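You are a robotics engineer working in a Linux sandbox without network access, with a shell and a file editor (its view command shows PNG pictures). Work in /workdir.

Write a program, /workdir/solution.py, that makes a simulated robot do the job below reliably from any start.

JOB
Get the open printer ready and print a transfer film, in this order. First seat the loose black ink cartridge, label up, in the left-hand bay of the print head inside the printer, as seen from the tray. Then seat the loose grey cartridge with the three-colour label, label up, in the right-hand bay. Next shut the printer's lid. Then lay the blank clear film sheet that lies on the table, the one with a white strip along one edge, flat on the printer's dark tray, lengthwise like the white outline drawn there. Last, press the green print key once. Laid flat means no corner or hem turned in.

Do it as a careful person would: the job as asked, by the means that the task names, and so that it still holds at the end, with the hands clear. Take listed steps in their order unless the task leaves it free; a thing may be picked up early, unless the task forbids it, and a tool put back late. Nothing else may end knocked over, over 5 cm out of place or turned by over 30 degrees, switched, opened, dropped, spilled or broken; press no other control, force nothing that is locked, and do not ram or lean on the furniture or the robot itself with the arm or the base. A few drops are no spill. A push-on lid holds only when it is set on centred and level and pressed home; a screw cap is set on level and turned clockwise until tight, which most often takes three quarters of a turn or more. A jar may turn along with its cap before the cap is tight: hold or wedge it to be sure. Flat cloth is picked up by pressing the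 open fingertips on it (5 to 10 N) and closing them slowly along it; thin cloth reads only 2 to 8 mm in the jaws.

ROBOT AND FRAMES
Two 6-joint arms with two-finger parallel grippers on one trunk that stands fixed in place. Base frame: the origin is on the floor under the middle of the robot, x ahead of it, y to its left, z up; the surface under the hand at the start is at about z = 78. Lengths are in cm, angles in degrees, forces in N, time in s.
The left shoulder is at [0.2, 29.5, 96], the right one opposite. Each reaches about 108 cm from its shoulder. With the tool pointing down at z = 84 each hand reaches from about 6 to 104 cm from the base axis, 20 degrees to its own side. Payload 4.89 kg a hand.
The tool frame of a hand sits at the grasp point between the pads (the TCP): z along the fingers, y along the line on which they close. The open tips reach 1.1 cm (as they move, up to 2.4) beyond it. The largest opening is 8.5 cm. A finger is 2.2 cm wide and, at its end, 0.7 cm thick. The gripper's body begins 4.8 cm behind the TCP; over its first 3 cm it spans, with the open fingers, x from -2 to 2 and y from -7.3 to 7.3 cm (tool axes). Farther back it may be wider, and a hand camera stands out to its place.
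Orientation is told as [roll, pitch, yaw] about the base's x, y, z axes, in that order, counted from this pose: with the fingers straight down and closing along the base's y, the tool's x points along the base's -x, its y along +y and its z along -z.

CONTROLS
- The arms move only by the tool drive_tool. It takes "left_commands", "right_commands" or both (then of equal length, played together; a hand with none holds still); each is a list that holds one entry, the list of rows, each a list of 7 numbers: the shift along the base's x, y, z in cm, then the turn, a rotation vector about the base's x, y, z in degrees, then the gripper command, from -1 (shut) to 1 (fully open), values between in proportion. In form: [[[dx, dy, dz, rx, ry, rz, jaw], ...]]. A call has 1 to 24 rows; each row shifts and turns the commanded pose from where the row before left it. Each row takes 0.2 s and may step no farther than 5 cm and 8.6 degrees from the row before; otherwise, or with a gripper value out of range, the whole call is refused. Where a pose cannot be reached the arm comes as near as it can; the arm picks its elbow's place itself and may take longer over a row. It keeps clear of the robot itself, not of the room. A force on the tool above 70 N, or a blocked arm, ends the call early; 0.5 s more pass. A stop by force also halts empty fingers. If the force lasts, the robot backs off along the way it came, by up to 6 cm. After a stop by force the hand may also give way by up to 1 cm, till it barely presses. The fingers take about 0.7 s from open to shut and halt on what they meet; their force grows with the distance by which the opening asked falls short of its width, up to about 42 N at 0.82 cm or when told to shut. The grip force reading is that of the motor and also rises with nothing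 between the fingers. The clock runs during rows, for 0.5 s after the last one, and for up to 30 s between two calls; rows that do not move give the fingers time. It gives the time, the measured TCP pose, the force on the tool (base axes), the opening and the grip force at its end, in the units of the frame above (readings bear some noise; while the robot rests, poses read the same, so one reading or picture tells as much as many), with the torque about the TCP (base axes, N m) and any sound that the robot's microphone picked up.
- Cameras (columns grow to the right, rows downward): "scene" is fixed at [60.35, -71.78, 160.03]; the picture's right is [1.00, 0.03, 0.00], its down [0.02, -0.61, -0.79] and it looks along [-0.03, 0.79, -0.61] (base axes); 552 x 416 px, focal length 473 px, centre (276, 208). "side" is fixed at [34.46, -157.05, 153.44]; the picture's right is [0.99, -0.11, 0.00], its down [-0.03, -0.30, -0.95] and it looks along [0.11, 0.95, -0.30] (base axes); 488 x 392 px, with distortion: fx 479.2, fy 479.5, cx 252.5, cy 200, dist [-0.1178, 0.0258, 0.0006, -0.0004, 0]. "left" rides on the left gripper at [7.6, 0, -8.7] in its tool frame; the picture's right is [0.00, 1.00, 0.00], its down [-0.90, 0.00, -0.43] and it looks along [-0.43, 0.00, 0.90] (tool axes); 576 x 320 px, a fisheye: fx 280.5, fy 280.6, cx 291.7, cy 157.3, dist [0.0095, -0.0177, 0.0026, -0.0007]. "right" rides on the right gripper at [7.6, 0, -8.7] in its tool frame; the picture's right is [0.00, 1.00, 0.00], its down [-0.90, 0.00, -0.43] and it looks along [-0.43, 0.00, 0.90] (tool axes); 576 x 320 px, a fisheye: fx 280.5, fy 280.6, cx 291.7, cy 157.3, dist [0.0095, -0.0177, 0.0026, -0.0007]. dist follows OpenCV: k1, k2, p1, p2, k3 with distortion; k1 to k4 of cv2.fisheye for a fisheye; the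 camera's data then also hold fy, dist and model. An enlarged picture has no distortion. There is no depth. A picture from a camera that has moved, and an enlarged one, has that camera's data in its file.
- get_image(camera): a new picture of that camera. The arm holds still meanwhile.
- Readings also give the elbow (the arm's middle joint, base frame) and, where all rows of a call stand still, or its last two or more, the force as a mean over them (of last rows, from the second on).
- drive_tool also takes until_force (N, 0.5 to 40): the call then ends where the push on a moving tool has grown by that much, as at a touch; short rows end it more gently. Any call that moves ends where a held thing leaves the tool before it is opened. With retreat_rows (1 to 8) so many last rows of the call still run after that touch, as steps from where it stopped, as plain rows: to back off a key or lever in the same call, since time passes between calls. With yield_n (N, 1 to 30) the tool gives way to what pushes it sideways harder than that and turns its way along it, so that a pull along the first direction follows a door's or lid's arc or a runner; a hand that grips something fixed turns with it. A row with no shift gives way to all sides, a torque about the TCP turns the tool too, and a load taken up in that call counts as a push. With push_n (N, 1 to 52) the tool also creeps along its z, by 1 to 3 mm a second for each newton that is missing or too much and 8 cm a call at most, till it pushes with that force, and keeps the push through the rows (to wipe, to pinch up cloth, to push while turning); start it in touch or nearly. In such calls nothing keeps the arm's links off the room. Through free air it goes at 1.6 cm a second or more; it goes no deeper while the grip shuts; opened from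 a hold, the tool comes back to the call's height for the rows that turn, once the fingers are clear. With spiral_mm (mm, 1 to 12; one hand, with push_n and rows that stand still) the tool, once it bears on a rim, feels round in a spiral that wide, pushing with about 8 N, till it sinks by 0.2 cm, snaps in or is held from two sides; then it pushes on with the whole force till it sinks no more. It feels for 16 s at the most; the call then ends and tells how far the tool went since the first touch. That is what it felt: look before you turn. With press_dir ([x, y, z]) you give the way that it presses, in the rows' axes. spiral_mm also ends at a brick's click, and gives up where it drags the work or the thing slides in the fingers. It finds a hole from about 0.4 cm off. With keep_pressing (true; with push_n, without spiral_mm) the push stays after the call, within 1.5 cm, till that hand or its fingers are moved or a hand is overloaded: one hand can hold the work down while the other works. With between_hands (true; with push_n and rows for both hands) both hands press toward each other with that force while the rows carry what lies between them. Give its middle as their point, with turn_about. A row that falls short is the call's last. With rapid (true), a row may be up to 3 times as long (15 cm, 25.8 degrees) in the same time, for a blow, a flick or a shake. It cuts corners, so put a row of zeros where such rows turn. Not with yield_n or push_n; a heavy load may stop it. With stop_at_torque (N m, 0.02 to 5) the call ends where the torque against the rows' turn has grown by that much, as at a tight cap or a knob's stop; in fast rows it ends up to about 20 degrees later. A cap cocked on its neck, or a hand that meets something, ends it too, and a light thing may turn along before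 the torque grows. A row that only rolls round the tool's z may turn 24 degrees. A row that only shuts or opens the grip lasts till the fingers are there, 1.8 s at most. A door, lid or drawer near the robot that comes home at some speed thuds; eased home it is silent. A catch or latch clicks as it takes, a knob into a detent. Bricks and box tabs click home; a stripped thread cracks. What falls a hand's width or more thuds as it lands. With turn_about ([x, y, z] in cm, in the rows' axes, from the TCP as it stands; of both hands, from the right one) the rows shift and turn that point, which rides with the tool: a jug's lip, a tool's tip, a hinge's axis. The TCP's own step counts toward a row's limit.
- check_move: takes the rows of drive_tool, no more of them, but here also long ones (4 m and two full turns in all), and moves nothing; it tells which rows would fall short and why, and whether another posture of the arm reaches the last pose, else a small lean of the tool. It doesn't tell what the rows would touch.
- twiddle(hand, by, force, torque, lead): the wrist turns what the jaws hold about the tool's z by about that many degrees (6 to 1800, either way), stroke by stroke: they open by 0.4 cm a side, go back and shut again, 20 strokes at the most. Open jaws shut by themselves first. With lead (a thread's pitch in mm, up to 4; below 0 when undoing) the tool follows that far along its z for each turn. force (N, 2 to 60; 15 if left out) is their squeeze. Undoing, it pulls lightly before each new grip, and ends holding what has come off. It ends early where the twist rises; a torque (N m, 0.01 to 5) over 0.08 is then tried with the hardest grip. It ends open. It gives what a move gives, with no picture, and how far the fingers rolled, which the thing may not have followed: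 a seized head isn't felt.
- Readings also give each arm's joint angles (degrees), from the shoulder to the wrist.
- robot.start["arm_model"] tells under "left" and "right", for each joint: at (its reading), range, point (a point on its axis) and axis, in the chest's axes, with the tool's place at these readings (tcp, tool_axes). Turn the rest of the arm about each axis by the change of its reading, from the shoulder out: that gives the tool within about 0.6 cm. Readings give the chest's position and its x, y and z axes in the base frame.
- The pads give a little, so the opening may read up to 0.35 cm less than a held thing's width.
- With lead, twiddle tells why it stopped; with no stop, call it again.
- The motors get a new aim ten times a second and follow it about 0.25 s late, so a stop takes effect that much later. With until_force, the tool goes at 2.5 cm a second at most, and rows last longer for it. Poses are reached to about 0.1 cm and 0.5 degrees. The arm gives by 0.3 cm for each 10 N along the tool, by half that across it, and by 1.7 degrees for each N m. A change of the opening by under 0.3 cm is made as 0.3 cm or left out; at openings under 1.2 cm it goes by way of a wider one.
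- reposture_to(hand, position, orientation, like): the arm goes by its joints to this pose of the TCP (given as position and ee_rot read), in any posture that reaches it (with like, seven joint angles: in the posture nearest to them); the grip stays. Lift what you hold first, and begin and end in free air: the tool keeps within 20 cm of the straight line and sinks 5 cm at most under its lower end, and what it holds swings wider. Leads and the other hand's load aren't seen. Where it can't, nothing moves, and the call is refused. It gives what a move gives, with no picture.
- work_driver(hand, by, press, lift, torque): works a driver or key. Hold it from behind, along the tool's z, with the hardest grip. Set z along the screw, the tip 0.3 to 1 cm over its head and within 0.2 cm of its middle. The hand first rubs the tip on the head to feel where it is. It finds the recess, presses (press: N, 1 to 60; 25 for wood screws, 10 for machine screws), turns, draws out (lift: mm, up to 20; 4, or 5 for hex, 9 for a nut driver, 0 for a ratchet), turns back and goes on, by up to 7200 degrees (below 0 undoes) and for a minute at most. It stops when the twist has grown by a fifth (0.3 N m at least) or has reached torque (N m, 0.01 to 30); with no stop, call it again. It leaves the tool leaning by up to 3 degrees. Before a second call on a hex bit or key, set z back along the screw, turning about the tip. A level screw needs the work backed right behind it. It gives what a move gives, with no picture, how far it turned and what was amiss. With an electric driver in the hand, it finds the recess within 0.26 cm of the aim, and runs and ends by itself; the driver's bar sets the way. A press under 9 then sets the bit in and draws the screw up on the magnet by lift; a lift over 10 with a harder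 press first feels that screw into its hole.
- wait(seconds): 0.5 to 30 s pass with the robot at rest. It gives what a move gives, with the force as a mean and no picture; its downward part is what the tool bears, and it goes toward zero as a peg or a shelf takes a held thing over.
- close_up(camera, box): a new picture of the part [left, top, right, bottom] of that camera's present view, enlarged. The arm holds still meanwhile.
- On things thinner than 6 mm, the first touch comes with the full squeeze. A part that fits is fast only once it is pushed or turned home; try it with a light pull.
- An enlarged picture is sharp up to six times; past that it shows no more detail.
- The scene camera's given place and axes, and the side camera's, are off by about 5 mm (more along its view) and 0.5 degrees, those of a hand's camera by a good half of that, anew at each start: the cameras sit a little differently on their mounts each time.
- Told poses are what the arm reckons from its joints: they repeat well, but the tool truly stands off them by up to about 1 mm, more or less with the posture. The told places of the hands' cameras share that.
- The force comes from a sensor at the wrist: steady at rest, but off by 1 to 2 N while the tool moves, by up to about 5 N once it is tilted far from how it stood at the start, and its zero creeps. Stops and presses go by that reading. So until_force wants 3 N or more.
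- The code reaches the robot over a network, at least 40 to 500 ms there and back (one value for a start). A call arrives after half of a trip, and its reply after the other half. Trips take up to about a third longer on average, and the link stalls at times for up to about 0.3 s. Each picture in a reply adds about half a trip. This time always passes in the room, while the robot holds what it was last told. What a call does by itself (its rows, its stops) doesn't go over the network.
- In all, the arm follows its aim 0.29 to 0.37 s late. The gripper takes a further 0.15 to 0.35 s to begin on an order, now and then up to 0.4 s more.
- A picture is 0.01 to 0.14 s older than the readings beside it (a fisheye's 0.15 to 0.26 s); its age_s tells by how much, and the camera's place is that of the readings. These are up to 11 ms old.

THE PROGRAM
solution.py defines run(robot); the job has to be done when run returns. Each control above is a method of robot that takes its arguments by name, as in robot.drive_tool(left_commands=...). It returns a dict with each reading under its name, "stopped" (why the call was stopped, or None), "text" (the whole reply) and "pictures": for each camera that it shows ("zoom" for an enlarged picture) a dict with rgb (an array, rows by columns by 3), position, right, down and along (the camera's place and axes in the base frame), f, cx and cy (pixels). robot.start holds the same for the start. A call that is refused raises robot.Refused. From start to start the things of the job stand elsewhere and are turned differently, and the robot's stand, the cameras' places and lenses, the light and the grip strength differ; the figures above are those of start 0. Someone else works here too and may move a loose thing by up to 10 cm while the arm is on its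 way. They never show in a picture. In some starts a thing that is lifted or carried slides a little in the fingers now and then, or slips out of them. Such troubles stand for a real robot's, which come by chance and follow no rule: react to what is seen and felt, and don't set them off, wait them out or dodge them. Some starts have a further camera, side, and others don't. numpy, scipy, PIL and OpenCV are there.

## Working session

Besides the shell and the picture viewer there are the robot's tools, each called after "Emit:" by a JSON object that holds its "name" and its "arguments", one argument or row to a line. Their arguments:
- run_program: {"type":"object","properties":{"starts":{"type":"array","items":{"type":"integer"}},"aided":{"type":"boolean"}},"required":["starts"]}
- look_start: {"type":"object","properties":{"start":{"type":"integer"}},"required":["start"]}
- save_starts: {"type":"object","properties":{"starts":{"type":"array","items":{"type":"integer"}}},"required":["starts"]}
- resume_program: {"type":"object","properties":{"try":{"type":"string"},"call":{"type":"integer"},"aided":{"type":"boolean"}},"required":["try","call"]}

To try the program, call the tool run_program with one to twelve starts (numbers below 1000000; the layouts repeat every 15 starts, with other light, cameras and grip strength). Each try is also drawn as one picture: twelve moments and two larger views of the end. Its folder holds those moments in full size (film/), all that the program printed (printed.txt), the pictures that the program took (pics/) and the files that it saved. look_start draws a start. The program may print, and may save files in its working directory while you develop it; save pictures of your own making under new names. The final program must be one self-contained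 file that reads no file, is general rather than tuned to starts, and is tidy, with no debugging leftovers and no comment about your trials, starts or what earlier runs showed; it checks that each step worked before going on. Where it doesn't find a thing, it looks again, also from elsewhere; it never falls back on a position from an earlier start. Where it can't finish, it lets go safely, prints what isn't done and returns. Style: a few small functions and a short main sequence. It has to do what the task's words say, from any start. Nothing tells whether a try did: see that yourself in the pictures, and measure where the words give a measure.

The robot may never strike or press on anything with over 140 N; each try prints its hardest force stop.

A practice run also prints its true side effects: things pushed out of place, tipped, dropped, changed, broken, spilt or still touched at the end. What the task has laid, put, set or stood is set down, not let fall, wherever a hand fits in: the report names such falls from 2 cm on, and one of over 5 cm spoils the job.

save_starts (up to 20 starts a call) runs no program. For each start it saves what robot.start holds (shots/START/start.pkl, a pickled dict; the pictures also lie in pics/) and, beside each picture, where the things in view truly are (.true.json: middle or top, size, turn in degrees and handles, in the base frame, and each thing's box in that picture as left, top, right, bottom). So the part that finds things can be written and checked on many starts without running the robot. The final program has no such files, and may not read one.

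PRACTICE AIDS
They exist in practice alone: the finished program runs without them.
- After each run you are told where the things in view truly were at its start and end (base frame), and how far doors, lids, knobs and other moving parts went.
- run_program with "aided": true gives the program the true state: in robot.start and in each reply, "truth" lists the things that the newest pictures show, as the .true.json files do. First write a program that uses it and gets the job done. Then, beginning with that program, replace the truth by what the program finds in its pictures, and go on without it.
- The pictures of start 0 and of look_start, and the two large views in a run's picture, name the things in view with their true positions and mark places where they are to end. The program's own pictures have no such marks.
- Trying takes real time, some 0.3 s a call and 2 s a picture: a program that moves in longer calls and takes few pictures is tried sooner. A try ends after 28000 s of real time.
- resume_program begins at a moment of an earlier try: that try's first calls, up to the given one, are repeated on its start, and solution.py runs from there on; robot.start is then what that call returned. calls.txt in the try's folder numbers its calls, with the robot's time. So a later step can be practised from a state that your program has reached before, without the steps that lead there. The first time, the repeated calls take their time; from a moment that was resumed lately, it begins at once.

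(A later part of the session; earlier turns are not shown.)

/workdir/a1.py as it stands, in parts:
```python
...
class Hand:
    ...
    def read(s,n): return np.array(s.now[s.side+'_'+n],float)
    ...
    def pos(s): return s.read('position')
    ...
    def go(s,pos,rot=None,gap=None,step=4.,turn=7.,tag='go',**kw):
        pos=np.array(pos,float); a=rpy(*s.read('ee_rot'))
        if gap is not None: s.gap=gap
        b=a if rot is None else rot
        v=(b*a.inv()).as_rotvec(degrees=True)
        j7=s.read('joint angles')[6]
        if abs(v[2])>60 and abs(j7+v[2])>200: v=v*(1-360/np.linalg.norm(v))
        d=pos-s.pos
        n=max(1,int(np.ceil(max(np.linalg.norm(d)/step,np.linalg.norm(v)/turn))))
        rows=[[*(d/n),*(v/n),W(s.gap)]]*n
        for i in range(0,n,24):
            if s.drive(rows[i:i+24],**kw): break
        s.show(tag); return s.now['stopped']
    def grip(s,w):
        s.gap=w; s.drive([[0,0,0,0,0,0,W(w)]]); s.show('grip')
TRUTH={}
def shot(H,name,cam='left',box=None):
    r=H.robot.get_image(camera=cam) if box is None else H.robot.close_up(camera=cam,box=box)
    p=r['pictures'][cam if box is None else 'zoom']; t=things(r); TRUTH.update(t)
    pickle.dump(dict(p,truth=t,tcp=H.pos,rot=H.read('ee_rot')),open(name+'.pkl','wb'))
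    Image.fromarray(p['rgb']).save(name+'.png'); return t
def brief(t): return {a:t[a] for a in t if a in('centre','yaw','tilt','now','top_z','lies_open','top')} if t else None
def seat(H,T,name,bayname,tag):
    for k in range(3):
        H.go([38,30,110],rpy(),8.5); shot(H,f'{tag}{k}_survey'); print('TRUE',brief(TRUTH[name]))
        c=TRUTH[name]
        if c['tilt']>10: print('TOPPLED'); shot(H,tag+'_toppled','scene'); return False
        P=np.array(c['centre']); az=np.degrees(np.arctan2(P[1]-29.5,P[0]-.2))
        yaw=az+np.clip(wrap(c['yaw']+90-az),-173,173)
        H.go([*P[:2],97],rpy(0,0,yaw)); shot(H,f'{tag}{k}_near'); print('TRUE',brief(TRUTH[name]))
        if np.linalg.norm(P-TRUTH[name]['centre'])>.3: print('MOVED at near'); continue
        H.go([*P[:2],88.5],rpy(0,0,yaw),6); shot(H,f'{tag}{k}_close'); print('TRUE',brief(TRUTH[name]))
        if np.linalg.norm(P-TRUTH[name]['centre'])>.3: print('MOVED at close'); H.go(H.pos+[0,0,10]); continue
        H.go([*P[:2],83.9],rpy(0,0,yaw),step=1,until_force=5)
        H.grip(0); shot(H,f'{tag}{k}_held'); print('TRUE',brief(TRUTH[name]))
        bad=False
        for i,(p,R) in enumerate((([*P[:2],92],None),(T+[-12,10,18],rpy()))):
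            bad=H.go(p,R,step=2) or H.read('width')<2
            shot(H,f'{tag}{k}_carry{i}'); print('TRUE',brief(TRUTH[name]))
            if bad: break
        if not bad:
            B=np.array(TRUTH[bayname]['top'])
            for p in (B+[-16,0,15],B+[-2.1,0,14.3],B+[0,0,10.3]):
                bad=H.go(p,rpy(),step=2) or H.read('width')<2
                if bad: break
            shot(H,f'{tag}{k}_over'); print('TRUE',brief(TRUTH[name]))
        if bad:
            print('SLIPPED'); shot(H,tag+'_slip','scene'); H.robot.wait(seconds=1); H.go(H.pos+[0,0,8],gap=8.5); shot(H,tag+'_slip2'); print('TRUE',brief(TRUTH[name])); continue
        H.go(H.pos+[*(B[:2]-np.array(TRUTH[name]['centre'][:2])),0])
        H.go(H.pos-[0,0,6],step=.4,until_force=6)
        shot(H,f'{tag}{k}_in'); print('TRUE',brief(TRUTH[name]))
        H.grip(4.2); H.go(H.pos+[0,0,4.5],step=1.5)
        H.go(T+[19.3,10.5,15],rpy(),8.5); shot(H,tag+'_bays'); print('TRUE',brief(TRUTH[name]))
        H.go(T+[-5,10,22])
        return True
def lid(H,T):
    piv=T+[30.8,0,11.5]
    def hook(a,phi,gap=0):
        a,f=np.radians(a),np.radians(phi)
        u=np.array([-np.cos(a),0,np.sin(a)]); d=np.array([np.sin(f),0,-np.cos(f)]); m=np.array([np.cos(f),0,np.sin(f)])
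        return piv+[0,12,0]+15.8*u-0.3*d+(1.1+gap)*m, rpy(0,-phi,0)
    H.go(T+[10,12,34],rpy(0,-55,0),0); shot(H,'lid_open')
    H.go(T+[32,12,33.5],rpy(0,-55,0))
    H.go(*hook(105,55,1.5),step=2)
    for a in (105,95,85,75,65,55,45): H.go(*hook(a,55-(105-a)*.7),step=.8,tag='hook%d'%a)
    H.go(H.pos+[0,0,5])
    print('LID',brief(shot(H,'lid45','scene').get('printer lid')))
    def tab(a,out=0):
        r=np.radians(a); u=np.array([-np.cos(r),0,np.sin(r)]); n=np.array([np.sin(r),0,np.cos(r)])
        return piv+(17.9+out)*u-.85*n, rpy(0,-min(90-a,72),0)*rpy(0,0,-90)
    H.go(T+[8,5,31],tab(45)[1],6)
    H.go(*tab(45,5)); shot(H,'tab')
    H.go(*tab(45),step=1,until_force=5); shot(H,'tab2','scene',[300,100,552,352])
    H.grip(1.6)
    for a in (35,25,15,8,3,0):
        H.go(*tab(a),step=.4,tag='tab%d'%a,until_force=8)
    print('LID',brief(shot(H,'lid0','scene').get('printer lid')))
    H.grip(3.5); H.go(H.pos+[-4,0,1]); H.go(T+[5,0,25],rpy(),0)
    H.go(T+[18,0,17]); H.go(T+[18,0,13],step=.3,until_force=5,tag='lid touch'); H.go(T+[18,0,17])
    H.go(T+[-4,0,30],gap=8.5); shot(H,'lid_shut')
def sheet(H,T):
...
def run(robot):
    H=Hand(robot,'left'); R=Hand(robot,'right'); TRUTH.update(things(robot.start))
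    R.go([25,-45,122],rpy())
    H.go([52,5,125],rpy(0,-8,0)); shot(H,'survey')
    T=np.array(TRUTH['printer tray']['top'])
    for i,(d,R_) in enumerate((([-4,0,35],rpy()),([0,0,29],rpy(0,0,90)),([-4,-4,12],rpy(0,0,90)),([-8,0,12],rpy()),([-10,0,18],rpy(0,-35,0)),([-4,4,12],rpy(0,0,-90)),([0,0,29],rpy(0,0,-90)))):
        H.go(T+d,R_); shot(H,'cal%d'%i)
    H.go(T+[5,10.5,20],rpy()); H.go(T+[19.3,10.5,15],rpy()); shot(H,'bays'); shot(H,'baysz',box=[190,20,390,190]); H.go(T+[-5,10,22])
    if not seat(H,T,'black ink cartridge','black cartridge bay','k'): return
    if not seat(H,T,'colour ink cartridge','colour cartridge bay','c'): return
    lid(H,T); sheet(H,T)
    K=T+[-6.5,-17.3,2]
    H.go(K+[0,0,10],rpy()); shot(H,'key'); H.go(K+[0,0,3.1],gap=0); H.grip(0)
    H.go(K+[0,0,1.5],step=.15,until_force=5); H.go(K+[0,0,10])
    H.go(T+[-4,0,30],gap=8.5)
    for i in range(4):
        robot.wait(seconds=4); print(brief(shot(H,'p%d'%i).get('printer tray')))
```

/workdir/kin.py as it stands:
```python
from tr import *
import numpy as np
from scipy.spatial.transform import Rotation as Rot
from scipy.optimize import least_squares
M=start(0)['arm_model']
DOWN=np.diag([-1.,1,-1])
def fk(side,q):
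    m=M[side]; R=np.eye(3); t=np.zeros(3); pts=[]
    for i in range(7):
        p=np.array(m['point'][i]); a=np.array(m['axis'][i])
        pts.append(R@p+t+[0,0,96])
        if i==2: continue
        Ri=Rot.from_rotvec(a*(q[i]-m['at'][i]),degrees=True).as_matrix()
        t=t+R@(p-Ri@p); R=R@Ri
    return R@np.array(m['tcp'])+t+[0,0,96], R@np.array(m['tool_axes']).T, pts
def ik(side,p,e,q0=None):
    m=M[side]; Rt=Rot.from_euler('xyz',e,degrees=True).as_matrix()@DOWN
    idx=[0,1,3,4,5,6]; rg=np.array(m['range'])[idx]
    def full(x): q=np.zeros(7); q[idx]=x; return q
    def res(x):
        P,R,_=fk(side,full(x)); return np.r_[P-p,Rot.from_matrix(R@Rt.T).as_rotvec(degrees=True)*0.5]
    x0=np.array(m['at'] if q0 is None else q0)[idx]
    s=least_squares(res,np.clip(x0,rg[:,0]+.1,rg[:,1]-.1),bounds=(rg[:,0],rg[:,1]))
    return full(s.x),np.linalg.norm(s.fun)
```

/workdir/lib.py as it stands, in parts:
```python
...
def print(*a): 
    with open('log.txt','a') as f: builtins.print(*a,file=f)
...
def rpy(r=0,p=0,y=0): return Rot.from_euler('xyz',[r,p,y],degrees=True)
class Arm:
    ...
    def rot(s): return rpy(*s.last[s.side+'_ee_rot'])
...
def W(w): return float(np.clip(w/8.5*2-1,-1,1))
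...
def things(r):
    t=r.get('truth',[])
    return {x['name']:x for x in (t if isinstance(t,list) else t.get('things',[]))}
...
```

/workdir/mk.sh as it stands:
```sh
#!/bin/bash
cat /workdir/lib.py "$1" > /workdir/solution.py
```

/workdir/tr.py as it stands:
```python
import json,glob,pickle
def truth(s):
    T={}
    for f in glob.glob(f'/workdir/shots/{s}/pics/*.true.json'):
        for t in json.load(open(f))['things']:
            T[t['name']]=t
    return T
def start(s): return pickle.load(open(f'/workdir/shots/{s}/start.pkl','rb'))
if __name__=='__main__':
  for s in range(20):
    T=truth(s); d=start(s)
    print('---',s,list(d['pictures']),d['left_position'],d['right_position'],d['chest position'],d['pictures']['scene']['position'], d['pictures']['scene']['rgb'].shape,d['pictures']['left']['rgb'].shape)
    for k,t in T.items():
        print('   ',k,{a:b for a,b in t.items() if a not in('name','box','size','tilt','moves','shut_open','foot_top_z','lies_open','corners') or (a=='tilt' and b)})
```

```bash
cd /workdir && python3 -c "
from kin import *
np.set_printoptions(precision=1,suppress=True)
wrap=lambda a:(a+180)%360-180
for s in range(15):
    T=truth(s); t=np.array(T['printer tray']['top']) if 'printer tray' in T else None
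    out=[]
    for n,off in (('black ink cartridge',14),('colour ink cartridge',7)):
        if n not in T: out.append('none'); continue
        c=T[n]; B=t+[21.3,off,18.5]; lean=np.clip(2.5*(np.hypot(B[0]-.2,B[1]-29.5)-87),0,25)
        q,r=ik('left',B,(0,-lean,0))
        P=np.array(c['centre'])+[0,0,3]; az=np.degrees(np.arctan2(P[1]-29.5,P[0]-.2)); yaw=az+np.clip(wrap(c['yaw']+90-az),-170,170)
        q0=np.array(M['left']['at']); q0[6]=yaw-az; q0[1]=-10;q0[3]=130;q0[4]=120
        q2,r2=ik('left',P,(0,-lean,yaw),q0)
        out.append(f'{P[:2]} yaw {yaw:.0f} lean {lean:.0f} bay elbow {q[3]:.0f} grasp {q2} {r2:.2f}')
    print(s,t,*out,sep=' | ')
"
```

```text
0 | [63.5 -1.  81.5] | [42.1 19. ] yaw 9 lean 0 bay elbow 34 grasp [ 14.3   7.4   0.  132.6 140.   90.   23.3] 0.00 | [29.2 29.9] yaw -54 lean 2 bay elbow 25 grasp [ -5.1 -23.    0.  157.  135.   88.3 -59.1] 0.00
1 | [63.5 -1.  81.5] | [39.4 27.3] yaw 89 lean 0 bay elbow 34 grasp [  2.2  -1.1   0.  141.9 140.8  90.   91.2] 0.00 | [30.7 26.3] yaw -30 lean 2 bay elbow 25 grasp [  4.4 -15.    0.  153.3 140.1  89.1 -25.6] 0.00
2 | [63.5 -1.  81.5] | [40.1 35. ] yaw 68 lean 0 bay elbow 34 grasp [-11.1  -3.7   0.  144.3 140.6  90.   56.9] 0.00 | [36.1 16.7] yaw 57 lean 2 bay elbow 25 grasp [ 21.4   3.2   0.  137.7 141.3  92.   78.4] 0.00
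3 | [63.5 -1.  81.5] | [39.3 17.4] yaw -99 lean 0 bay elbow 34 grasp [ 17.6   5.6   0.  134.7 140.4  90.  -81.4] 0.00 | [33.  37.3] yaw -22 lean 2 bay elbow 25 grasp [-20.8 -19.6   0.  155.6 137.5  88.6 -42.8] 0.00
4 | [68.5 -1.  81.5] | [49. 25.] yaw -0 lean 10 bay elbow 34 grasp [  5.2  10.1   0.  134.3 154.7  90.9   5.1] 0.00 | [47.3 43.7] yaw -97 lean 14 bay elbow 29 grasp [ -28.5    6.4    0.   132.2  130.3   78.6 -126.3] 0.00
5 | [68.5  4.  81.5] | [45.5 27. ] yaw 110 lean 8 bay elbow 37 grasp [  6.7   9.1   0.  129.6 134.9  97.4 117. ] 0.00 | [31.8 19.5] yaw -4 lean 11 bay elbow 32 grasp [ 20.4  -5.7   0.  151.7 156.8  93.2  16.1] 0.00
6 | [63.5  4.  81.5] | [33.1 25.5] yaw -133 lean 0 bay elbow 40 grasp [   6.4   -9.     0.   148.6  139.7   90.  -126.6] 0.00 | [25.5 25.1] yaw -136 lean 0 bay elbow 30 grasp [   9.6  -22.4    0.   156.3  133.9   90.  -126.4] 0.00
7 | [63.5  4.  81.5] | [38.4 34.8] yaw 97 lean 0 bay elbow 40 grasp [-11.3  -6.4   0.  146.6 140.2  90.   85.7] 0.00 | [30.4 24.2] yaw 32 lean 0 bay elbow 30 grasp [  9.8 -11.9   0.  150.7 138.8  90.   41.8] 0.00
8 | [63.5 -1.  81.5] | [41.5 28.3] yaw 6 lean 0 bay elbow 34 grasp [  0.5   1.2   0.  139.7 140.8  90.    6.5] 0.00 | [34.5 36.3] yaw -5 lean 2 bay elbow 25 grasp [-16.8 -15.4   0.  153.6 140.   89.3 -21.8] 0.00
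9 | [63.5 -1.  81.5] | [38.9 30.7] yaw -168 lean 0 bay elbow 34 grasp [  -3.7   -3.7    0.   144.4  140.6   90.  -171.9] 0.00 | [36.9 22.9] yaw -68 lean 2 bay elbow 25 grasp [  8.8  -2.    0.  143.3 142.3  88.3 -59.1] 0.00
10 | [68.5  4.  81.5] | [45.7 34.9] yaw 177 lean 8 bay elbow 37 grasp [ -8.2   7.2   0.  130.3 129.3  91.7 168.7] 0.00 | [42.7 47.6] yaw 74 lean 11 bay elbow 32 grasp [-24.    0.5   0.  144.5 152.3  98.6  49.5] 0.00
11 | [63.5  4.  81.5] | [41.1 34.8] yaw -129 lean 0 bay elbow 40 grasp [ -10.4   -2.1    0.   142.9  140.8   90.  -139.4] 0.00 | [33.8 19.3] yaw -38 lean 0 bay elbow 30 grasp [ 17.3  -2.    0.  142.8 140.8  90.  -20.7] 0.00
12 | [63.5 -1.  81.5] | [40.4 32.1] yaw -45 lean 0 bay elbow 34 grasp [ -5.9  -2.1   0.  142.9 140.8  90.  -50.9] 0.00 | [30.5 37.4] yaw 114 lean 2 bay elbow 25 grasp [-19.6 -23.5   0.  156.8 133.1  92.   94.4] 0.00
13 | [68.5 -1.  81.5] | [46.3 30.1] yaw -48 lean 10 bay elbow 34 grasp [ -7.3   4.    0.  139.9 149.9  81.6 -54.9] 0.00 | [44.7 37.9] yaw -159 lean 14 bay elbow 29 grasp [ -15.     7.3    0.   129.   122.3   88.6 -174.5] 0.00
14 | [63.5 -1.  81.5] | [30.2 16.5] yaw -166 lean 0 bay elbow 34 grasp [  24.1   -3.2    0.   143.8  140.7   90.  -141.9] 0.00 | [28.3 33.1] yaw 177 lean 2 bay elbow 25 grasp [-11.6 -26.1   0.  157.1 129.1  90.5 165.7] 0.00
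```

```bash
cd /workdir && python3 - <<'EOF'
s=open('a1.py').read()
s=s.replace("""        pos=np.array(pos,float); a=rpy(*s.read('ee_rot'))
        if gap is not None: s.gap=gap
        b=a if rot is None else rot
        v=(b*a.inv()).as_rotvec(degrees=True)
        j7=s.read('joint angles')[6]
        if abs(v[2])>60 and abs(j7+v[2])>200: v=v*(1-360/np.linalg.norm(v))
        d=pos-s.pos
        n=max(1,int(np.ceil(max(np.linalg.norm(d)/step,np.linalg.norm(v)/turn))))
        rows=[[*(d/n),*(v/n),W(s.gap)]]*n
""","""        pos=np.array(pos,float); a=s.read('ee_rot')
        if gap is not None: s.gap=gap
        v=np.zeros(3) if rot is None else rot.as_euler('xyz',degrees=True)-a
        j7=s.read('joint angles')[6]
        v[2]=np.clip(wrap(j7+v[2]),-173,173)-j7
        d=pos-s.pos
        n=max(1,int(np.ceil(max(np.linalg.norm(d)/step,np.abs(v).sum()/turn))))
        rows=[[*(d/n),*(rpy(*(a+v*(i+1)/n))*rpy(*(a+v*i/n)).inv()).as_rotvec(degrees=True),W(s.gap)] for i in range(n)]
""")
s=s.replace("""    for k in range(3):
        H.go([38,30,110]""","""    B=np.array(TRUTH[bayname]['top']); lean=np.clip(2.5*(np.hypot(B[0]-.2,B[1]-29.5)-87),0,25)
    for k in range(3):
        H.go([38,30,110]""")
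s=s.replace("yaw=az+np.clip(wrap(c['yaw']+90-az),-173,173)","yaw=c['yaw']+90")
s=s.replace("H.go([*P[:2],88.5],rpy(0,0,yaw),6)","H.go([*P[:2],88.5],rpy(0,-lean,yaw),6)").replace("H.go([*P[:2],83.9],rpy(0,0,yaw),","H.go([*P[:2],83.9],rpy(0,-lean,yaw),")
s=s.replace("(T+[-12,10,18],rpy())","(T+[-12,10,18],rpy(0,-lean,0))").replace("for p in (B+[-16,0,15],B+[-2.1,0,14.3],B+[0,0,10.3]):\n                bad=H.go(p,rpy(),step=2)","for p in (B+[-16,0,16],B+[0,0,16],B+[0,0,10.3]):\n                bad=H.go(p,rpy(0,-lean,0),step=2)")
s=s.replace("        H.grip(4.2); H.go(H.pos+[0,0,4.5],step=1.5)\n        H.go(T+[19.3,10.5,15],rpy(),8.5)","        if H.pos[2]>B[2]+7: print('NOT SEATED'); return False\n        H.grip(4.2); H.go(H.pos+[0,0,4.5],step=1.5)\n        H.go(T+[21.3,10.5,17],rpy(0,-lean,0),8.5)")
s=s.replace("H.go(T+[5,10.5,20],rpy()); H.go(T+[19.3,10.5,15],rpy())","lean=np.clip(2.5*(np.hypot(T[0]+21.1,T[1]+10.5-29.5)-87),0,25); H.go(T+[5,10.5,20],rpy()); H.go(T+[21.3,10.5,17],rpy(0,-lean,0))").replace("box=[190,20,390,190]","box=[190,0,390,170]")
s=s.replace("for a in (35,25,15,8,3,0):\n        H.go(*tab(a),step=.4,","for a in (35,25,15,8,1):\n        H.go(*tab(a),step=.4 if a>5 else .1,")
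s=s.replace("H.go(T+[5,0,25],rpy(),0)\n    H.go(T+[18,0,17]); H.go(T+[18,0,13],step=.3,until_force=5,tag='lid touch'); H.go(T+[18,0,17])\n    H.go(T+[-4,0,30],gap=8.5)","H.go(T+[5,0,25],rpy(0,-25,0),0)\n    H.go(T+[18,4,16]); H.go(T+[18,4,12.5],step=.3,until_force=5,tag='lid touch'); H.go(T+[18,4,17])\n    H.go(T+[-4,0,30],rpy(),gap=8.5)")
s=s.replace("for i in range(4):\n        robot.wait(seconds=4)","for i in range(3):\n        robot.wait(seconds=7)")
open('a1.py','w').write(s)
EOF
./mk.sh a1.py
```

```text
(no output)
```

Emit:
{"name": "run_program", "arguments": {
  "starts": [19,20,21,22],
  "aided": true
}}

```text
start 19: the program ran to its end; ended at 265 s after 145 calls; force stops 0; side effects: none; picture: runs/012_start19/film.png
truly, at the start (base frame, cm): black ink cartridge middle [49.0, 25.0, 80.9], turned -90.0 degrees; black cartridge bay top [89.8, 13.0, 84.0], turned -90.0 degrees; colour ink cartridge middle [47.3, 43.7, 80.9], turned 173.0 degrees; colour cartridge bay top [89.8, 6.0, 84.0], turned -90.0 degrees; printer lid middle [101.0, -1.0, 101.8], turned to 105.0 degrees (shut 0.0, open 105.0); blank film middle [35.0, -1.0, 78.0], its own corners [[45.5, -15.9, 78.0], [24.5, -15.9, 78.0], [24.5, 13.8, 78.0], [45.5, 13.8, 78.0]], 100% lying open; printer tray top [68.5, -1.0, 81.5], turned -90.0 degrees; print key middle [62.0, -18.3, 83.1], slid to -0.0 (shut 0.0, open 0.2); power key middle [55.0, -18.3, 83.1], slid to -0.0 (shut 0.0, open 0.2)
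truly, at the end (base frame, cm): black ink cartridge middle [89.9, 12.9, 86.9], turned -90.0 degrees; black cartridge bay top [89.8, 13.0, 84.0], turned -90.0 degrees; colour ink cartridge middle [89.8, 6.0, 86.9], turned -90.0 degrees; colour cartridge bay top [89.8, 6.0, 84.0], turned -90.0 degrees; printer lid middle [90.4, -1.0, 92.4], turned to -0.0 degrees (shut 0.0, open 105.0); blank film middle [68.3, -1.1, 81.5], its own corners [[53.5, -11.7, 81.5], [53.4, 9.3, 81.5], [83.0, 9.6, 81.5], [83.2, -11.4, 81.5]], 100% lying open; printer tray top [68.6, -1.0, 81.5], turned -90.0 degrees; print key middle [62.0, -18.3, 83.1], slid to -0.0 (shut 0.0, open 0.2); printer tray middle [68.6, -1.0, 81.1], slid to 0.07 (shut 0.0, open 34.8); clean key middle [69.0, -18.3, 83.1], slid to -0.0 (shut 0.0, open 0.2); plant spray bottle trigger middle [76.4, 27.0, 96.0], turned to -0.0 degrees (shut 0.0, open 20.0); power key middle [55.0, -18.3, 83.1], slid to -0.0 (shut 0.0, open 0.2); print head middle [91.8, 9.5, 84.7], slid to 0.02 (shut 0.0, open 21.0); plant spray bottle middle [79.5, 27.0, 89.2], turned 0.0 degrees; dryer switch middle [65.5, -35.5, 83.6], turned to -11.0 degrees (shut -11.0, open 11.0)
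truly, parts that move: printer lid turns from 0 (shut) to 105 (open) degrees: 105 at the start, -0 to 105 on the way, -0 at the end; print key slides from 0 (shut) to 2 (open) mm: -0 at the start, -0 to 1.4 on the way, -0 at the end; power key slides from 0 (shut) to 2 (open) mm: -0 at the start, -0 to -0 on the way, -0 at the end; plant spray bottle trigger turns from 0 (shut) to 20 (open) degrees: -0 at the start, -0 to -0 on the way, -0 at the end; printer tray slides from 0 (shut) to 348 (open) mm: 0 at the start, 0 to 185 on the way, 0.7 at the end; clean key slides from 0 (shut) to 2 (open) mm: -0 at the start, -0 to -0 on the way, -0 at the end; print head slides from 0 (shut) to 210 (open) mm: 0 at the start, 0 to 209.8 on the way, 0.2 at the end; dryer switch turns from -11 (shut) to 11 (open) degrees: -11 at the start, -11 to -11 on the way, -11 at the end

start 20: the program ran to its end; ended at 60 s after 45 calls; force stops 0; side effects: none; picture: runs/012_start20/film.png
truly, at the start (base frame, cm): black ink cartridge middle [45.5, 27.0, 80.9], turned 20.0 degrees; black cartridge bay top [89.8, 18.0, 84.0], turned -90.0 degrees; colour ink cartridge middle [31.8, 19.5, 80.9], turned -94.0 degrees; colour cartridge bay top [89.8, 11.0, 84.0], turned -90.0 degrees; printer lid middle [101.0, 4.0, 101.8], turned to 105.0 degrees (shut 0.0, open 105.0); blank film middle [35.0, 4.0, 78.0], its own corners [[45.5, -10.9, 78.0], [24.5, -10.8, 78.0], [24.5, 18.9, 78.0], [45.5, 18.8, 78.0]], 100% lying open; printer tray top [68.5, 4.0, 81.5], turned -90.0 degrees; print key middle [62.0, -13.3, 83.1], slid to -0.0 (shut 0.0, open 0.2); power key middle [55.0, -13.3, 83.1], slid to -0.0 (shut 0.0, open 0.2)
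truly, at the end (base frame, cm): black ink cartridge middle [68.7, 18.0, 82.3], turned -90.0 degrees; black cartridge bay top [89.8, 18.0, 84.0], turned -90.0 degrees; colour ink cartridge middle [31.8, 19.5, 80.9], turned -94.0 degrees; colour cartridge bay top [89.8, 11.0, 84.0], turned -90.0 degrees; printer lid middle [101.0, 4.0, 101.8], turned to 105.0 degrees (shut 0.0, open 105.0); blank film middle [35.0, 4.0, 78.0], its own corners [[45.5, -10.9, 78.0], [24.5, -10.8, 78.0], [24.5, 18.9, 78.0], [45.5, 18.8, 78.0]], 100% lying open; printer tray top [68.5, 4.0, 81.5], turned -90.0 degrees; print key middle [62.0, -13.3, 83.1], slid to -0.0 (shut 0.0, open 0.2); plant spray bottle trigger middle [76.4, 32.0, 96.0], turned to -0.0 degrees (shut 0.0, open 20.0); canvas panel middle [61.5, 49.0, 78.8], turned -90.0 degrees
truly, parts that move: printer lid turns from 0 (shut) to 105 (open) degrees: 105 at the start, 105 to 105 on the way, 105 at the end; print key slides from 0 (shut) to 2 (open) mm: -0 at the start, -0 to -0 on the way, -0 at the end; power key slides from 0 (shut) to 2 (open) mm: -0 at the start, -0 to -0 on the way, -0 at the end; printer tray slides from 0 (shut) to 348 (open) mm: 0 at the start, 0 to 0 on the way, 0 at the end; plant spray bottle trigger turns from 0 (shut) to 20 (open) degrees: -0 at the start, -0 to -0 on the way, -0 at the end; clean key slides from 0 (shut) to 2 (open) mm: -0 at the start, -0 to -0 on the way, -0 at the end; print head slides from 0 (shut) to 210 (open) mm: 0 at the start, 0 to 0 on the way, 0 at the end; dryer switch turns from -11 (shut) to 11 (open) degrees: -11 at the start, -11 to -11 on the way, -11 at the end

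start 21: the program ran to its end; ended at 69 s after 44 calls; force stops 0; side effects: none; picture: runs/012_start21/film.png
truly, at the start (base frame, cm): black ink cartridge middle [33.1, 25.5, 80.9], turned 137.0 degrees; black cartridge bay top [84.8, 18.0, 84.0], turned -90.0 degrees; colour ink cartridge middle [25.5, 25.1, 80.9], turned 134.0 degrees; colour cartridge bay top [84.8, 11.0, 84.0], turned -90.0 degrees; printer lid middle [96.0, 4.0, 101.8], turned to 105.0 degrees (shut 0.0, open 105.0); blank film middle [30.0, 4.0, 78.0], its own corners [[40.5, -10.9, 78.0], [19.5, -10.9, 78.0], [19.5, 18.8, 78.0], [40.5, 18.8, 78.0]], 100% lying open; printer tray top [63.5, 4.0, 81.5], turned -90.0 degrees; print key middle [57.0, -13.3, 83.1], slid to -0.0 (shut 0.0, open 0.2); power key middle [50.0, -13.3, 83.1], slid to -0.0 (shut 0.0, open 0.2)
truly, at the end (base frame, cm): black ink cartridge middle [66.7, 30.0, 79.3], turned 90.0 degrees; black cartridge bay top [84.8, 18.0, 84.0], turned -90.0 degrees; colour ink cartridge middle [25.5, 25.1, 80.9], turned 134.0 degrees; colour cartridge bay top [84.8, 11.0, 84.0], turned -90.0 degrees; printer lid middle [96.0, 4.0, 101.8], turned to 105.0 degrees (shut 0.0, open 105.0); blank film middle [30.0, 4.0, 78.0], its own corners [[40.5, -10.9, 78.0], [19.5, -10.9, 78.0], [19.5, 18.8, 78.0], [40.5, 18.8, 78.0]], 100% lying open; printer tray top [63.5, 4.0, 81.5], turned -90.0 degrees; print key middle [57.0, -13.3, 83.1], slid to -0.0 (shut 0.0, open 0.2); plant spray bottle trigger middle [71.4, 32.0, 96.0], turned to -0.0 degrees (shut 0.0, open 20.0); canvas panel middle [56.5, 49.1, 78.8], turned -90.0 degrees; plant spray bottle middle [74.5, 32.0, 89.2], turned 0.0 degrees; round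 brush middle [74.3, 40.8, 88.9], turned -17.0 degrees; flat brush middle [73.0, 45.8, 89.0], turned -158.0 degrees
truly, parts that move: printer lid turns from 0 (shut) to 105 (open) degrees: 105 at the start, 105 to 105 on the way, 105 at the end; print key slides from 0 (shut) to 2 (open) mm: -0 at the start, -0 to -0 on the way, -0 at the end; power key slides from 0 (shut) to 2 (open) mm: -0 at the start, -0 to -0 on the way, -0 at the end; plant spray bottle trigger turns from 0 (shut) to 20 (open) degrees: -0 at the start, -0 to -0 on the way, -0 at the end; printer tray slides from 0 (shut) to 348 (open) mm: 0 at the start, 0 to 0 on the way, 0 at the end; clean key slides from 0 (shut) to 2 (open) mm: -0 at the start, -0 to -0 on the way, -0 at the end; print head slides from 0 (shut) to 210 (open) mm: 0 at the start, 0 to 0 on the way, 0 at the end; dryer switch turns from -11 (shut) to 11 (open) degrees: -11 at the start, -11 to -11 on the way, -11 at the end

start 22: the program ran to its end; ended at 237 s after 145 calls; force stops 0; side effects: none; picture: runs/012_start22/film.png
truly, at the start (base frame, cm): black ink cartridge middle [38.4, 34.8, 80.9], turned 7.0 degrees; black cartridge bay top [84.8, 18.0, 84.0], turned -90.0 degrees; colour ink cartridge middle [30.4, 24.2, 80.9], turned -58.0 degrees; colour cartridge bay top [84.8, 11.0, 84.0], turned -90.0 degrees; printer lid middle [96.0, 4.0, 101.8], turned to 105.0 degrees (shut 0.0, open 105.0); blank film middle [30.0, 4.0, 78.0], its own corners [[40.5, -10.9, 78.0], [19.5, -10.9, 78.0], [19.5, 18.8, 78.0], [40.5, 18.8, 78.0]], 100% lying open; printer tray top [63.5, 4.0, 81.5], turned -90.0 degrees; print key middle [57.0, -13.3, 83.1], slid to -0.0 (shut 0.0, open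 0.2)
truly, at the end (base frame, cm): black ink cartridge middle [84.8, 18.1, 86.9], turned -90.0 degrees; colour ink cartridge middle [84.9, 11.1, 86.9], turned -90.0 degrees; colour cartridge bay top [84.8, 11.0, 84.0], turned -90.0 degrees; printer lid middle [85.4, 4.0, 92.4], turned to -0.0 degrees (shut 0.0, open 105.0); blank film middle [62.8, 4.1, 81.5], its own corners [[47.6, -5.9, 81.5], [48.4, 15.1, 81.5], [78.0, 14.0, 81.5], [77.2, -7.0, 81.5]], 100% lying open; printer tray top [63.6, 4.0, 81.5], turned -90.0 degrees; print key middle [57.0, -13.3, 83.1], slid to -0.0 (shut 0.0, open 0.2); printer tray middle [63.6, 4.0, 81.1], slid to 0.08 (shut 0.0, open 34.8); clean key middle [64.0, -13.3, 83.1], slid to -0.0 (shut 0.0, open 0.2); plant spray bottle trigger middle [71.4, 32.0, 96.0], turned to -0.0 degrees (shut 0.0, open 20.0); power key middle [50.0, -13.3, 83.1], slid to -0.0 (shut 0.0, open 0.2); print head middle [86.8, 14.5, 84.7], slid to 0.0 (shut 0.0, open 21.0); plant spray bottle middle [74.5, 32.0, 89.2], turned 0.0 degrees; dryer switch middle [60.5, -30.5, 83.6], turned to -11.0 degrees (shut -11.0, open 11.0)
truly, parts that move: printer lid turns from 0 (shut) to 105 (open) degrees: 105 at the start, -0 to 105 on the way, -0 at the end; print key slides from 0 (shut) to 2 (open) mm: -0 at the start, -0 to 1.3 on the way, -0 at the end; plant spray bottle trigger turns from 0 (shut) to 20 (open) degrees: -0 at the start, -0 to -0 on the way, -0 at the end; printer tray slides from 0 (shut) to 348 (open) mm: 0 at the start, 0 to 178.7 on the way, 0.8 at the end; clean key slides from 0 (shut) to 2 (open) mm: -0 at the start, -0 to -0 on the way, -0 at the end; power key slides from 0 (shut) to 2 (open) mm: -0 at the start, -0 to -0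 on the way, -0 at the end; print head slides from 0 (shut) to 210 (open) mm: 0 at the start, 0 to 195.4 on the way, 0 at the end; dryer switch turns from -11 (shut) to 11 (open) degrees: -11 at the start, -11 to -11 on the way, -11 at the end
```

```bash
cd /workdir; for s in 20 21; do echo == $s; cut -c1-360 runs/012_start$s/log.txt | sed -n '13,60p'; cat runs/012_start$s/printed.txt; done; grep -h "heard\|lid touch\|LID" runs/012_start{19,22}/log.txt | cut -c1-200
```

```text
== 20
go t 33.2 [38.11, 30.02, 109.97] [0.0, -0.2, -0.2] F [0.6, 0.0, 0.0] T [-0.01, 0.09, 0.01] w 8.53 0.0 stop  []
TRUE {'centre': [45.5, 27.0, 80.9], 'yaw': 20.0, 'tilt': 0}
go t 37.2 [45.47, 27.02, 97.02] [0.2, 0.4, 110.2] F [0.5, -0.1, 0.8] T [0.01, 0.07, 0.01] w 8.53 0.1 stop  []
TRUE {'centre': [45.5, 27.0, 80.9], 'yaw': 20.0, 'tilt': 0}
go t 38.7 [45.45, 26.92, 88.52] [0.1, -8.2, 110.2] F [0.8, 0.4, 1.4] T [-0.08, 0.12, 0.02] w 6.03 0.1 stop  []
TRUE {'centre': [45.5, 27.0, 80.9], 'yaw': 20.0, 'tilt': 0}
go t 41.4 [45.53, 27.07, 83.88] [-0.1, -8.7, 109.8] F [0.3, 0.1, 0.5] T [-0.04, 0.07, 0.02] w 6.03 0.0 stop  []
grip t 43.0 [45.53, 27.07, 83.9] [-0.1, -8.6, 109.8] F [0.7, 0.1, 1.1] T [-0.06, 0.11, 0.03] w 2.6 20.7 stop  []
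TRUE {'centre': [45.5, 27.0, 80.9], 'yaw': 20.0, 'tilt': 0}
go t 44.9 [45.45, 26.99, 92.01] [-0.1, -8.6, 109.8] F [0.2, 0.1, -0.2] T [-0.02, 0.03, 0.0] w 2.6 20.6 stop  []
TRUE {'centre': [45.4, 27.0, 88.0], 'yaw': 19.0, 'tilt': 5}
go t 48.9 [56.5, 14.05, 99.51] [0.1, -8.2, 0.1] F [-0.2, -0.1, -0.4] T [0.0, -0.02, 0.0] w 2.6 20.2 stop  []
TRUE {'centre': [56.5, 14.0, 95.0], 'yaw': -90.0, 'tilt': 6}
go t 51.7 [73.81, 18.02, 99.89] [0.0, -8.5, 0.2] F [0.8, -0.5, 0.7] T [0.06, 0.13, 0.01] w 2.6 20.7 stop  []
go t 53.2 [81.84, 17.98, 100.04] [-0.4, -8.3, -0.2] F [0.4, -0.5, 0.5] T [0.06, 0.08, 0.01] w 0.0 15.9 stop stopped in row 5 (left hand): the held thing left the tool; the commanded pose is now the measured one ['heard: thud']
TRUE {'centre': [68.7, 18.0, 82.3], 'yaw': -90.0, 'tilt': 90}
SLIPPED
go t 56.8 [81.87, 17.97, 108.02] [-0.5, -8.3, -0.2] F [0.3, -0.2, 0.2] T [0.02, 0.04, 0.0] w 8.53 0.1 stop  []
TRUE {'centre': [68.7, 18.0, 82.3], 'yaw': -90.0, 'tilt': 90}
go t 60.1 [37.86, 29.99, 109.99] [-0.2, -0.3, -0.1] F [0.0, -0.3, 0.2] T [0.05, 0.01, -0.01] w 8.53 0.0 stop  []
TRUE {'centre': [68.7, 18.0, 82.3], 'yaw': -90.0, 'tilt': 90}
TOPPLED
== 21
go t 38.5 [37.99, 30.0, 110.03] [-0.1, -0.3, 0.0] F [-0.5, 0.0, 0.5] T [0.02, -0.06, 0.0] w 8.53 0.1 stop  []
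TRUE {'centre': [33.1, 25.5, 80.9], 'yaw': 137.0, 'tilt': 0}
go t 43.8 [33.15, 25.57, 97.12] [0.0, 0.5, -133.0] F [0.1, -0.4, 0.5] T [0.06, 0.03, 0.0] w 8.53 0.1 stop  []
TRUE {'centre': [33.1, 25.5, 80.9], 'yaw': 137.0, 'tilt': 0}
go t 45.5 [33.1, 25.54, 88.45] [0.2, 0.0, -132.9] F [0.3, 0.6, 0.4] T [-0.08, 0.03, 0.02] w 6.05 0.0 stop  []
TRUE {'centre': [33.1, 25.5, 80.9], 'yaw': 137.0, 'tilt': 0}
go t 48.6 [33.14, 25.48, 83.96] [0.2, 0.0, -132.9] F [0.0, 0.1, 0.2] T [-0.01, -0.01, 0.02] w 6.05 0.0 stop  []
grip t 50.2 [33.13, 25.48, 83.96] [0.3, 0.1, -132.9] F [0.2, 0.2, 0.2] T [-0.03, 0.0, 0.01] w 2.58 23.9 stop  []
TRUE {'centre': [33.1, 25.5, 80.9], 'yaw': 137.0, 'tilt': 0}
go t 52.4 [33.08, 25.48, 91.97] [0.3, 0.1, -132.9] F [0.2, 0.0, -0.4] T [0.0, 0.02, -0.01] w 2.58 23.6 stop  []
TRUE {'centre': [33.1, 25.5, 88.9], 'yaw': 137.0, 'tilt': 0}
go t 57.7 [51.53, 14.09, 99.56] [-0.4, 0.0, -0.1] F [-0.4, 0.7, -0.4] T [-0.1, -0.06, -0.01] w 2.58 23.8 stop  []
TRUE {'centre': [51.5, 14.0, 96.5], 'yaw': -90.0, 'tilt': 1}
go t 60.6 [68.77, 17.92, 99.97] [-0.1, -0.1, 0.2] F [0.1, 0.2, 0.5] T [-0.04, 0.01, 0.0] w 0.0 15.9 stop stopped in row 9 (left hand): the held thing left the tool; the commanded pose is now the measured one ['heard: thud, thud']
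TRUE {'centre': [66.7, 30.0, 79.3], 'yaw': 176.0, 'tilt': 90}
SLIPPED
go t 65.0 [68.72, 17.91, 107.94] [-0.2, -0.3, 0.2] F [0.2, 0.4, -0.5] T [-0.05, 0.03, -0.02] w 8.53 0.0 stop  []
TRUE {'centre': [66.7, 30.0, 79.3], 'yaw': 90.0, 'tilt': 90}
go t 68.3 [38.04, 29.96, 110.0] [0.1, 0.0, 0.2] F [0.5, 0.7, -0.1] T [-0.08, 0.09, -0.02] w 8.53 0.0 stop  []
TRUE {'centre': [66.7, 30.0, 79.3], 'yaw': 90.0, 'tilt': 90}
TOPPLED
LID {'centre': [92.1, -1.0, 98.3], 'now': 40.5}
LID {'centre': [90.4, -1.0, 92.4], 'now': -0.0}
lid touch t 176.6 [86.53, 2.99, 95.58] [-0.3, -24.9, 0.0] F [0.2, 0.0, 1.9] T [-0.05, 0.06, -0.04] w 0.0 25.1 stop stopped in row 10 (left hand): the force on the tool changed by as much as was asked;
go t 236.7 [61.92, -18.24, 85.66] [-0.4, 0.0, 0.0] F [0.2, -0.6, 1.3] T [0.06, 0.02, 0.01] w 0.0 25.3 stop stopped in row 10 (left hand): the force on the tool changed by as much as was asked; the com
LID {'centre': [87.1, 4.0, 98.3], 'now': 40.4}
LID {'centre': [85.4, 4.0, 92.4], 'now': -0.0}
lid touch t 156.2 [81.51, 8.01, 95.62] [0.1, -25.0, -0.4] F [0.8, -0.3, 0.1] T [0.02, 0.0, 0.05] w 0.0 29.6 stop stopped in row 9 (left hand): the force on the tool changed by as much as was asked; th
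go t 210.2 [57.01, -13.35, 85.71] [-0.1, -0.1, -0.2] F [-0.1, 0.2, 1.4] T [-0.03, 0.02, 0.04] w 0.0 29.8 stop stopped in row 10 (left hand): the force on the tool changed by as much as was asked; the 
```

```bash
cd /workdir && python3 - <<'EOF'
s=open('a1.py').read()
open('h.py','w').write(s[:s.index('def seat(')])
EOF
cat > a2.py <<'EOF'
def run(robot):
    H=Hand(robot,'left'); TRUTH.update(things(robot.start))
    H.show=lambda tag:None
    for name in ('black ink cartridge','colour ink cartridge'):
      for k in range(3):
        H.go([38,30,110],rpy(),8.5); shot(H,'s'); c=TRUTH[name]; print(name,'TRUE',brief(c))
        if c['tilt']>10: break
        P=np.array(c['centre']); yaw=c['yaw']+90
        H.go([*P[:2],88.5],rpy(0,0,yaw),6); shot(H,'s'); 
        if np.linalg.norm(P-TRUTH[name]['centre'])>.3: print('MOVED',brief(TRUTH[name])); H.go(H.pos+[0,0,10]); continue
        H.go([*P[:2],83.3],step=1,until_force=5); H.grip(0); shot(H,'s'); t0=H.now['t']; print('grip',H.now['left_width'],H.now['left_gripper_force'],brief(TRUTH[name]))
        last=np.array([0,0,-2.4,0]); 
        other=np.array(TRUTH['colour ink cartridge' if 'black' in name else 'black ink cartridge']['centre'])
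        path=[[*P[:2],85.3],[*P[:2],91]]+[[36,10,91],[36,5,85.3],[36,-10,85.3],[36,5,85.3],[36,-10,85.3],[36,5,85.3],[36,10,91],[*P[:2],91],[*P[:2],85.3]]
        lost=False
        for p in path:
            st=H.go(p,step=2); t=things(H.now).get(name)
            rel=np.r_[np.array(t['centre'])-H.pos,t['tilt']] if t else last
            if st or np.abs(rel-last)[:3].max()>.2 or abs(rel[3]-last[3])>2: print('  t',round(H.now['t']-t0,1),H.pos,'rel',rel.round(1),H.now['left_width'],st and st[:70])
            last=rel
            if st: lost=True; break
        if lost: robot.wait(seconds=1); H.go(H.pos+[0,0,8],gap=8.5); continue
        H.go(H.pos-[0,0,3],step=.3,until_force=4); H.grip(5); H.go(H.pos+[0,0,8],gap=8.5); print('  done',round(H.now['t']-t0,1)); break
EOF
cat lib.py h.py a2.py > solution.py; echo 'cat /workdir/lib.py /workdir/h.py "$1" > /workdir/solution.py' > mk2.sh; chmod +x mk2.sh
```

```text
(no output)
```

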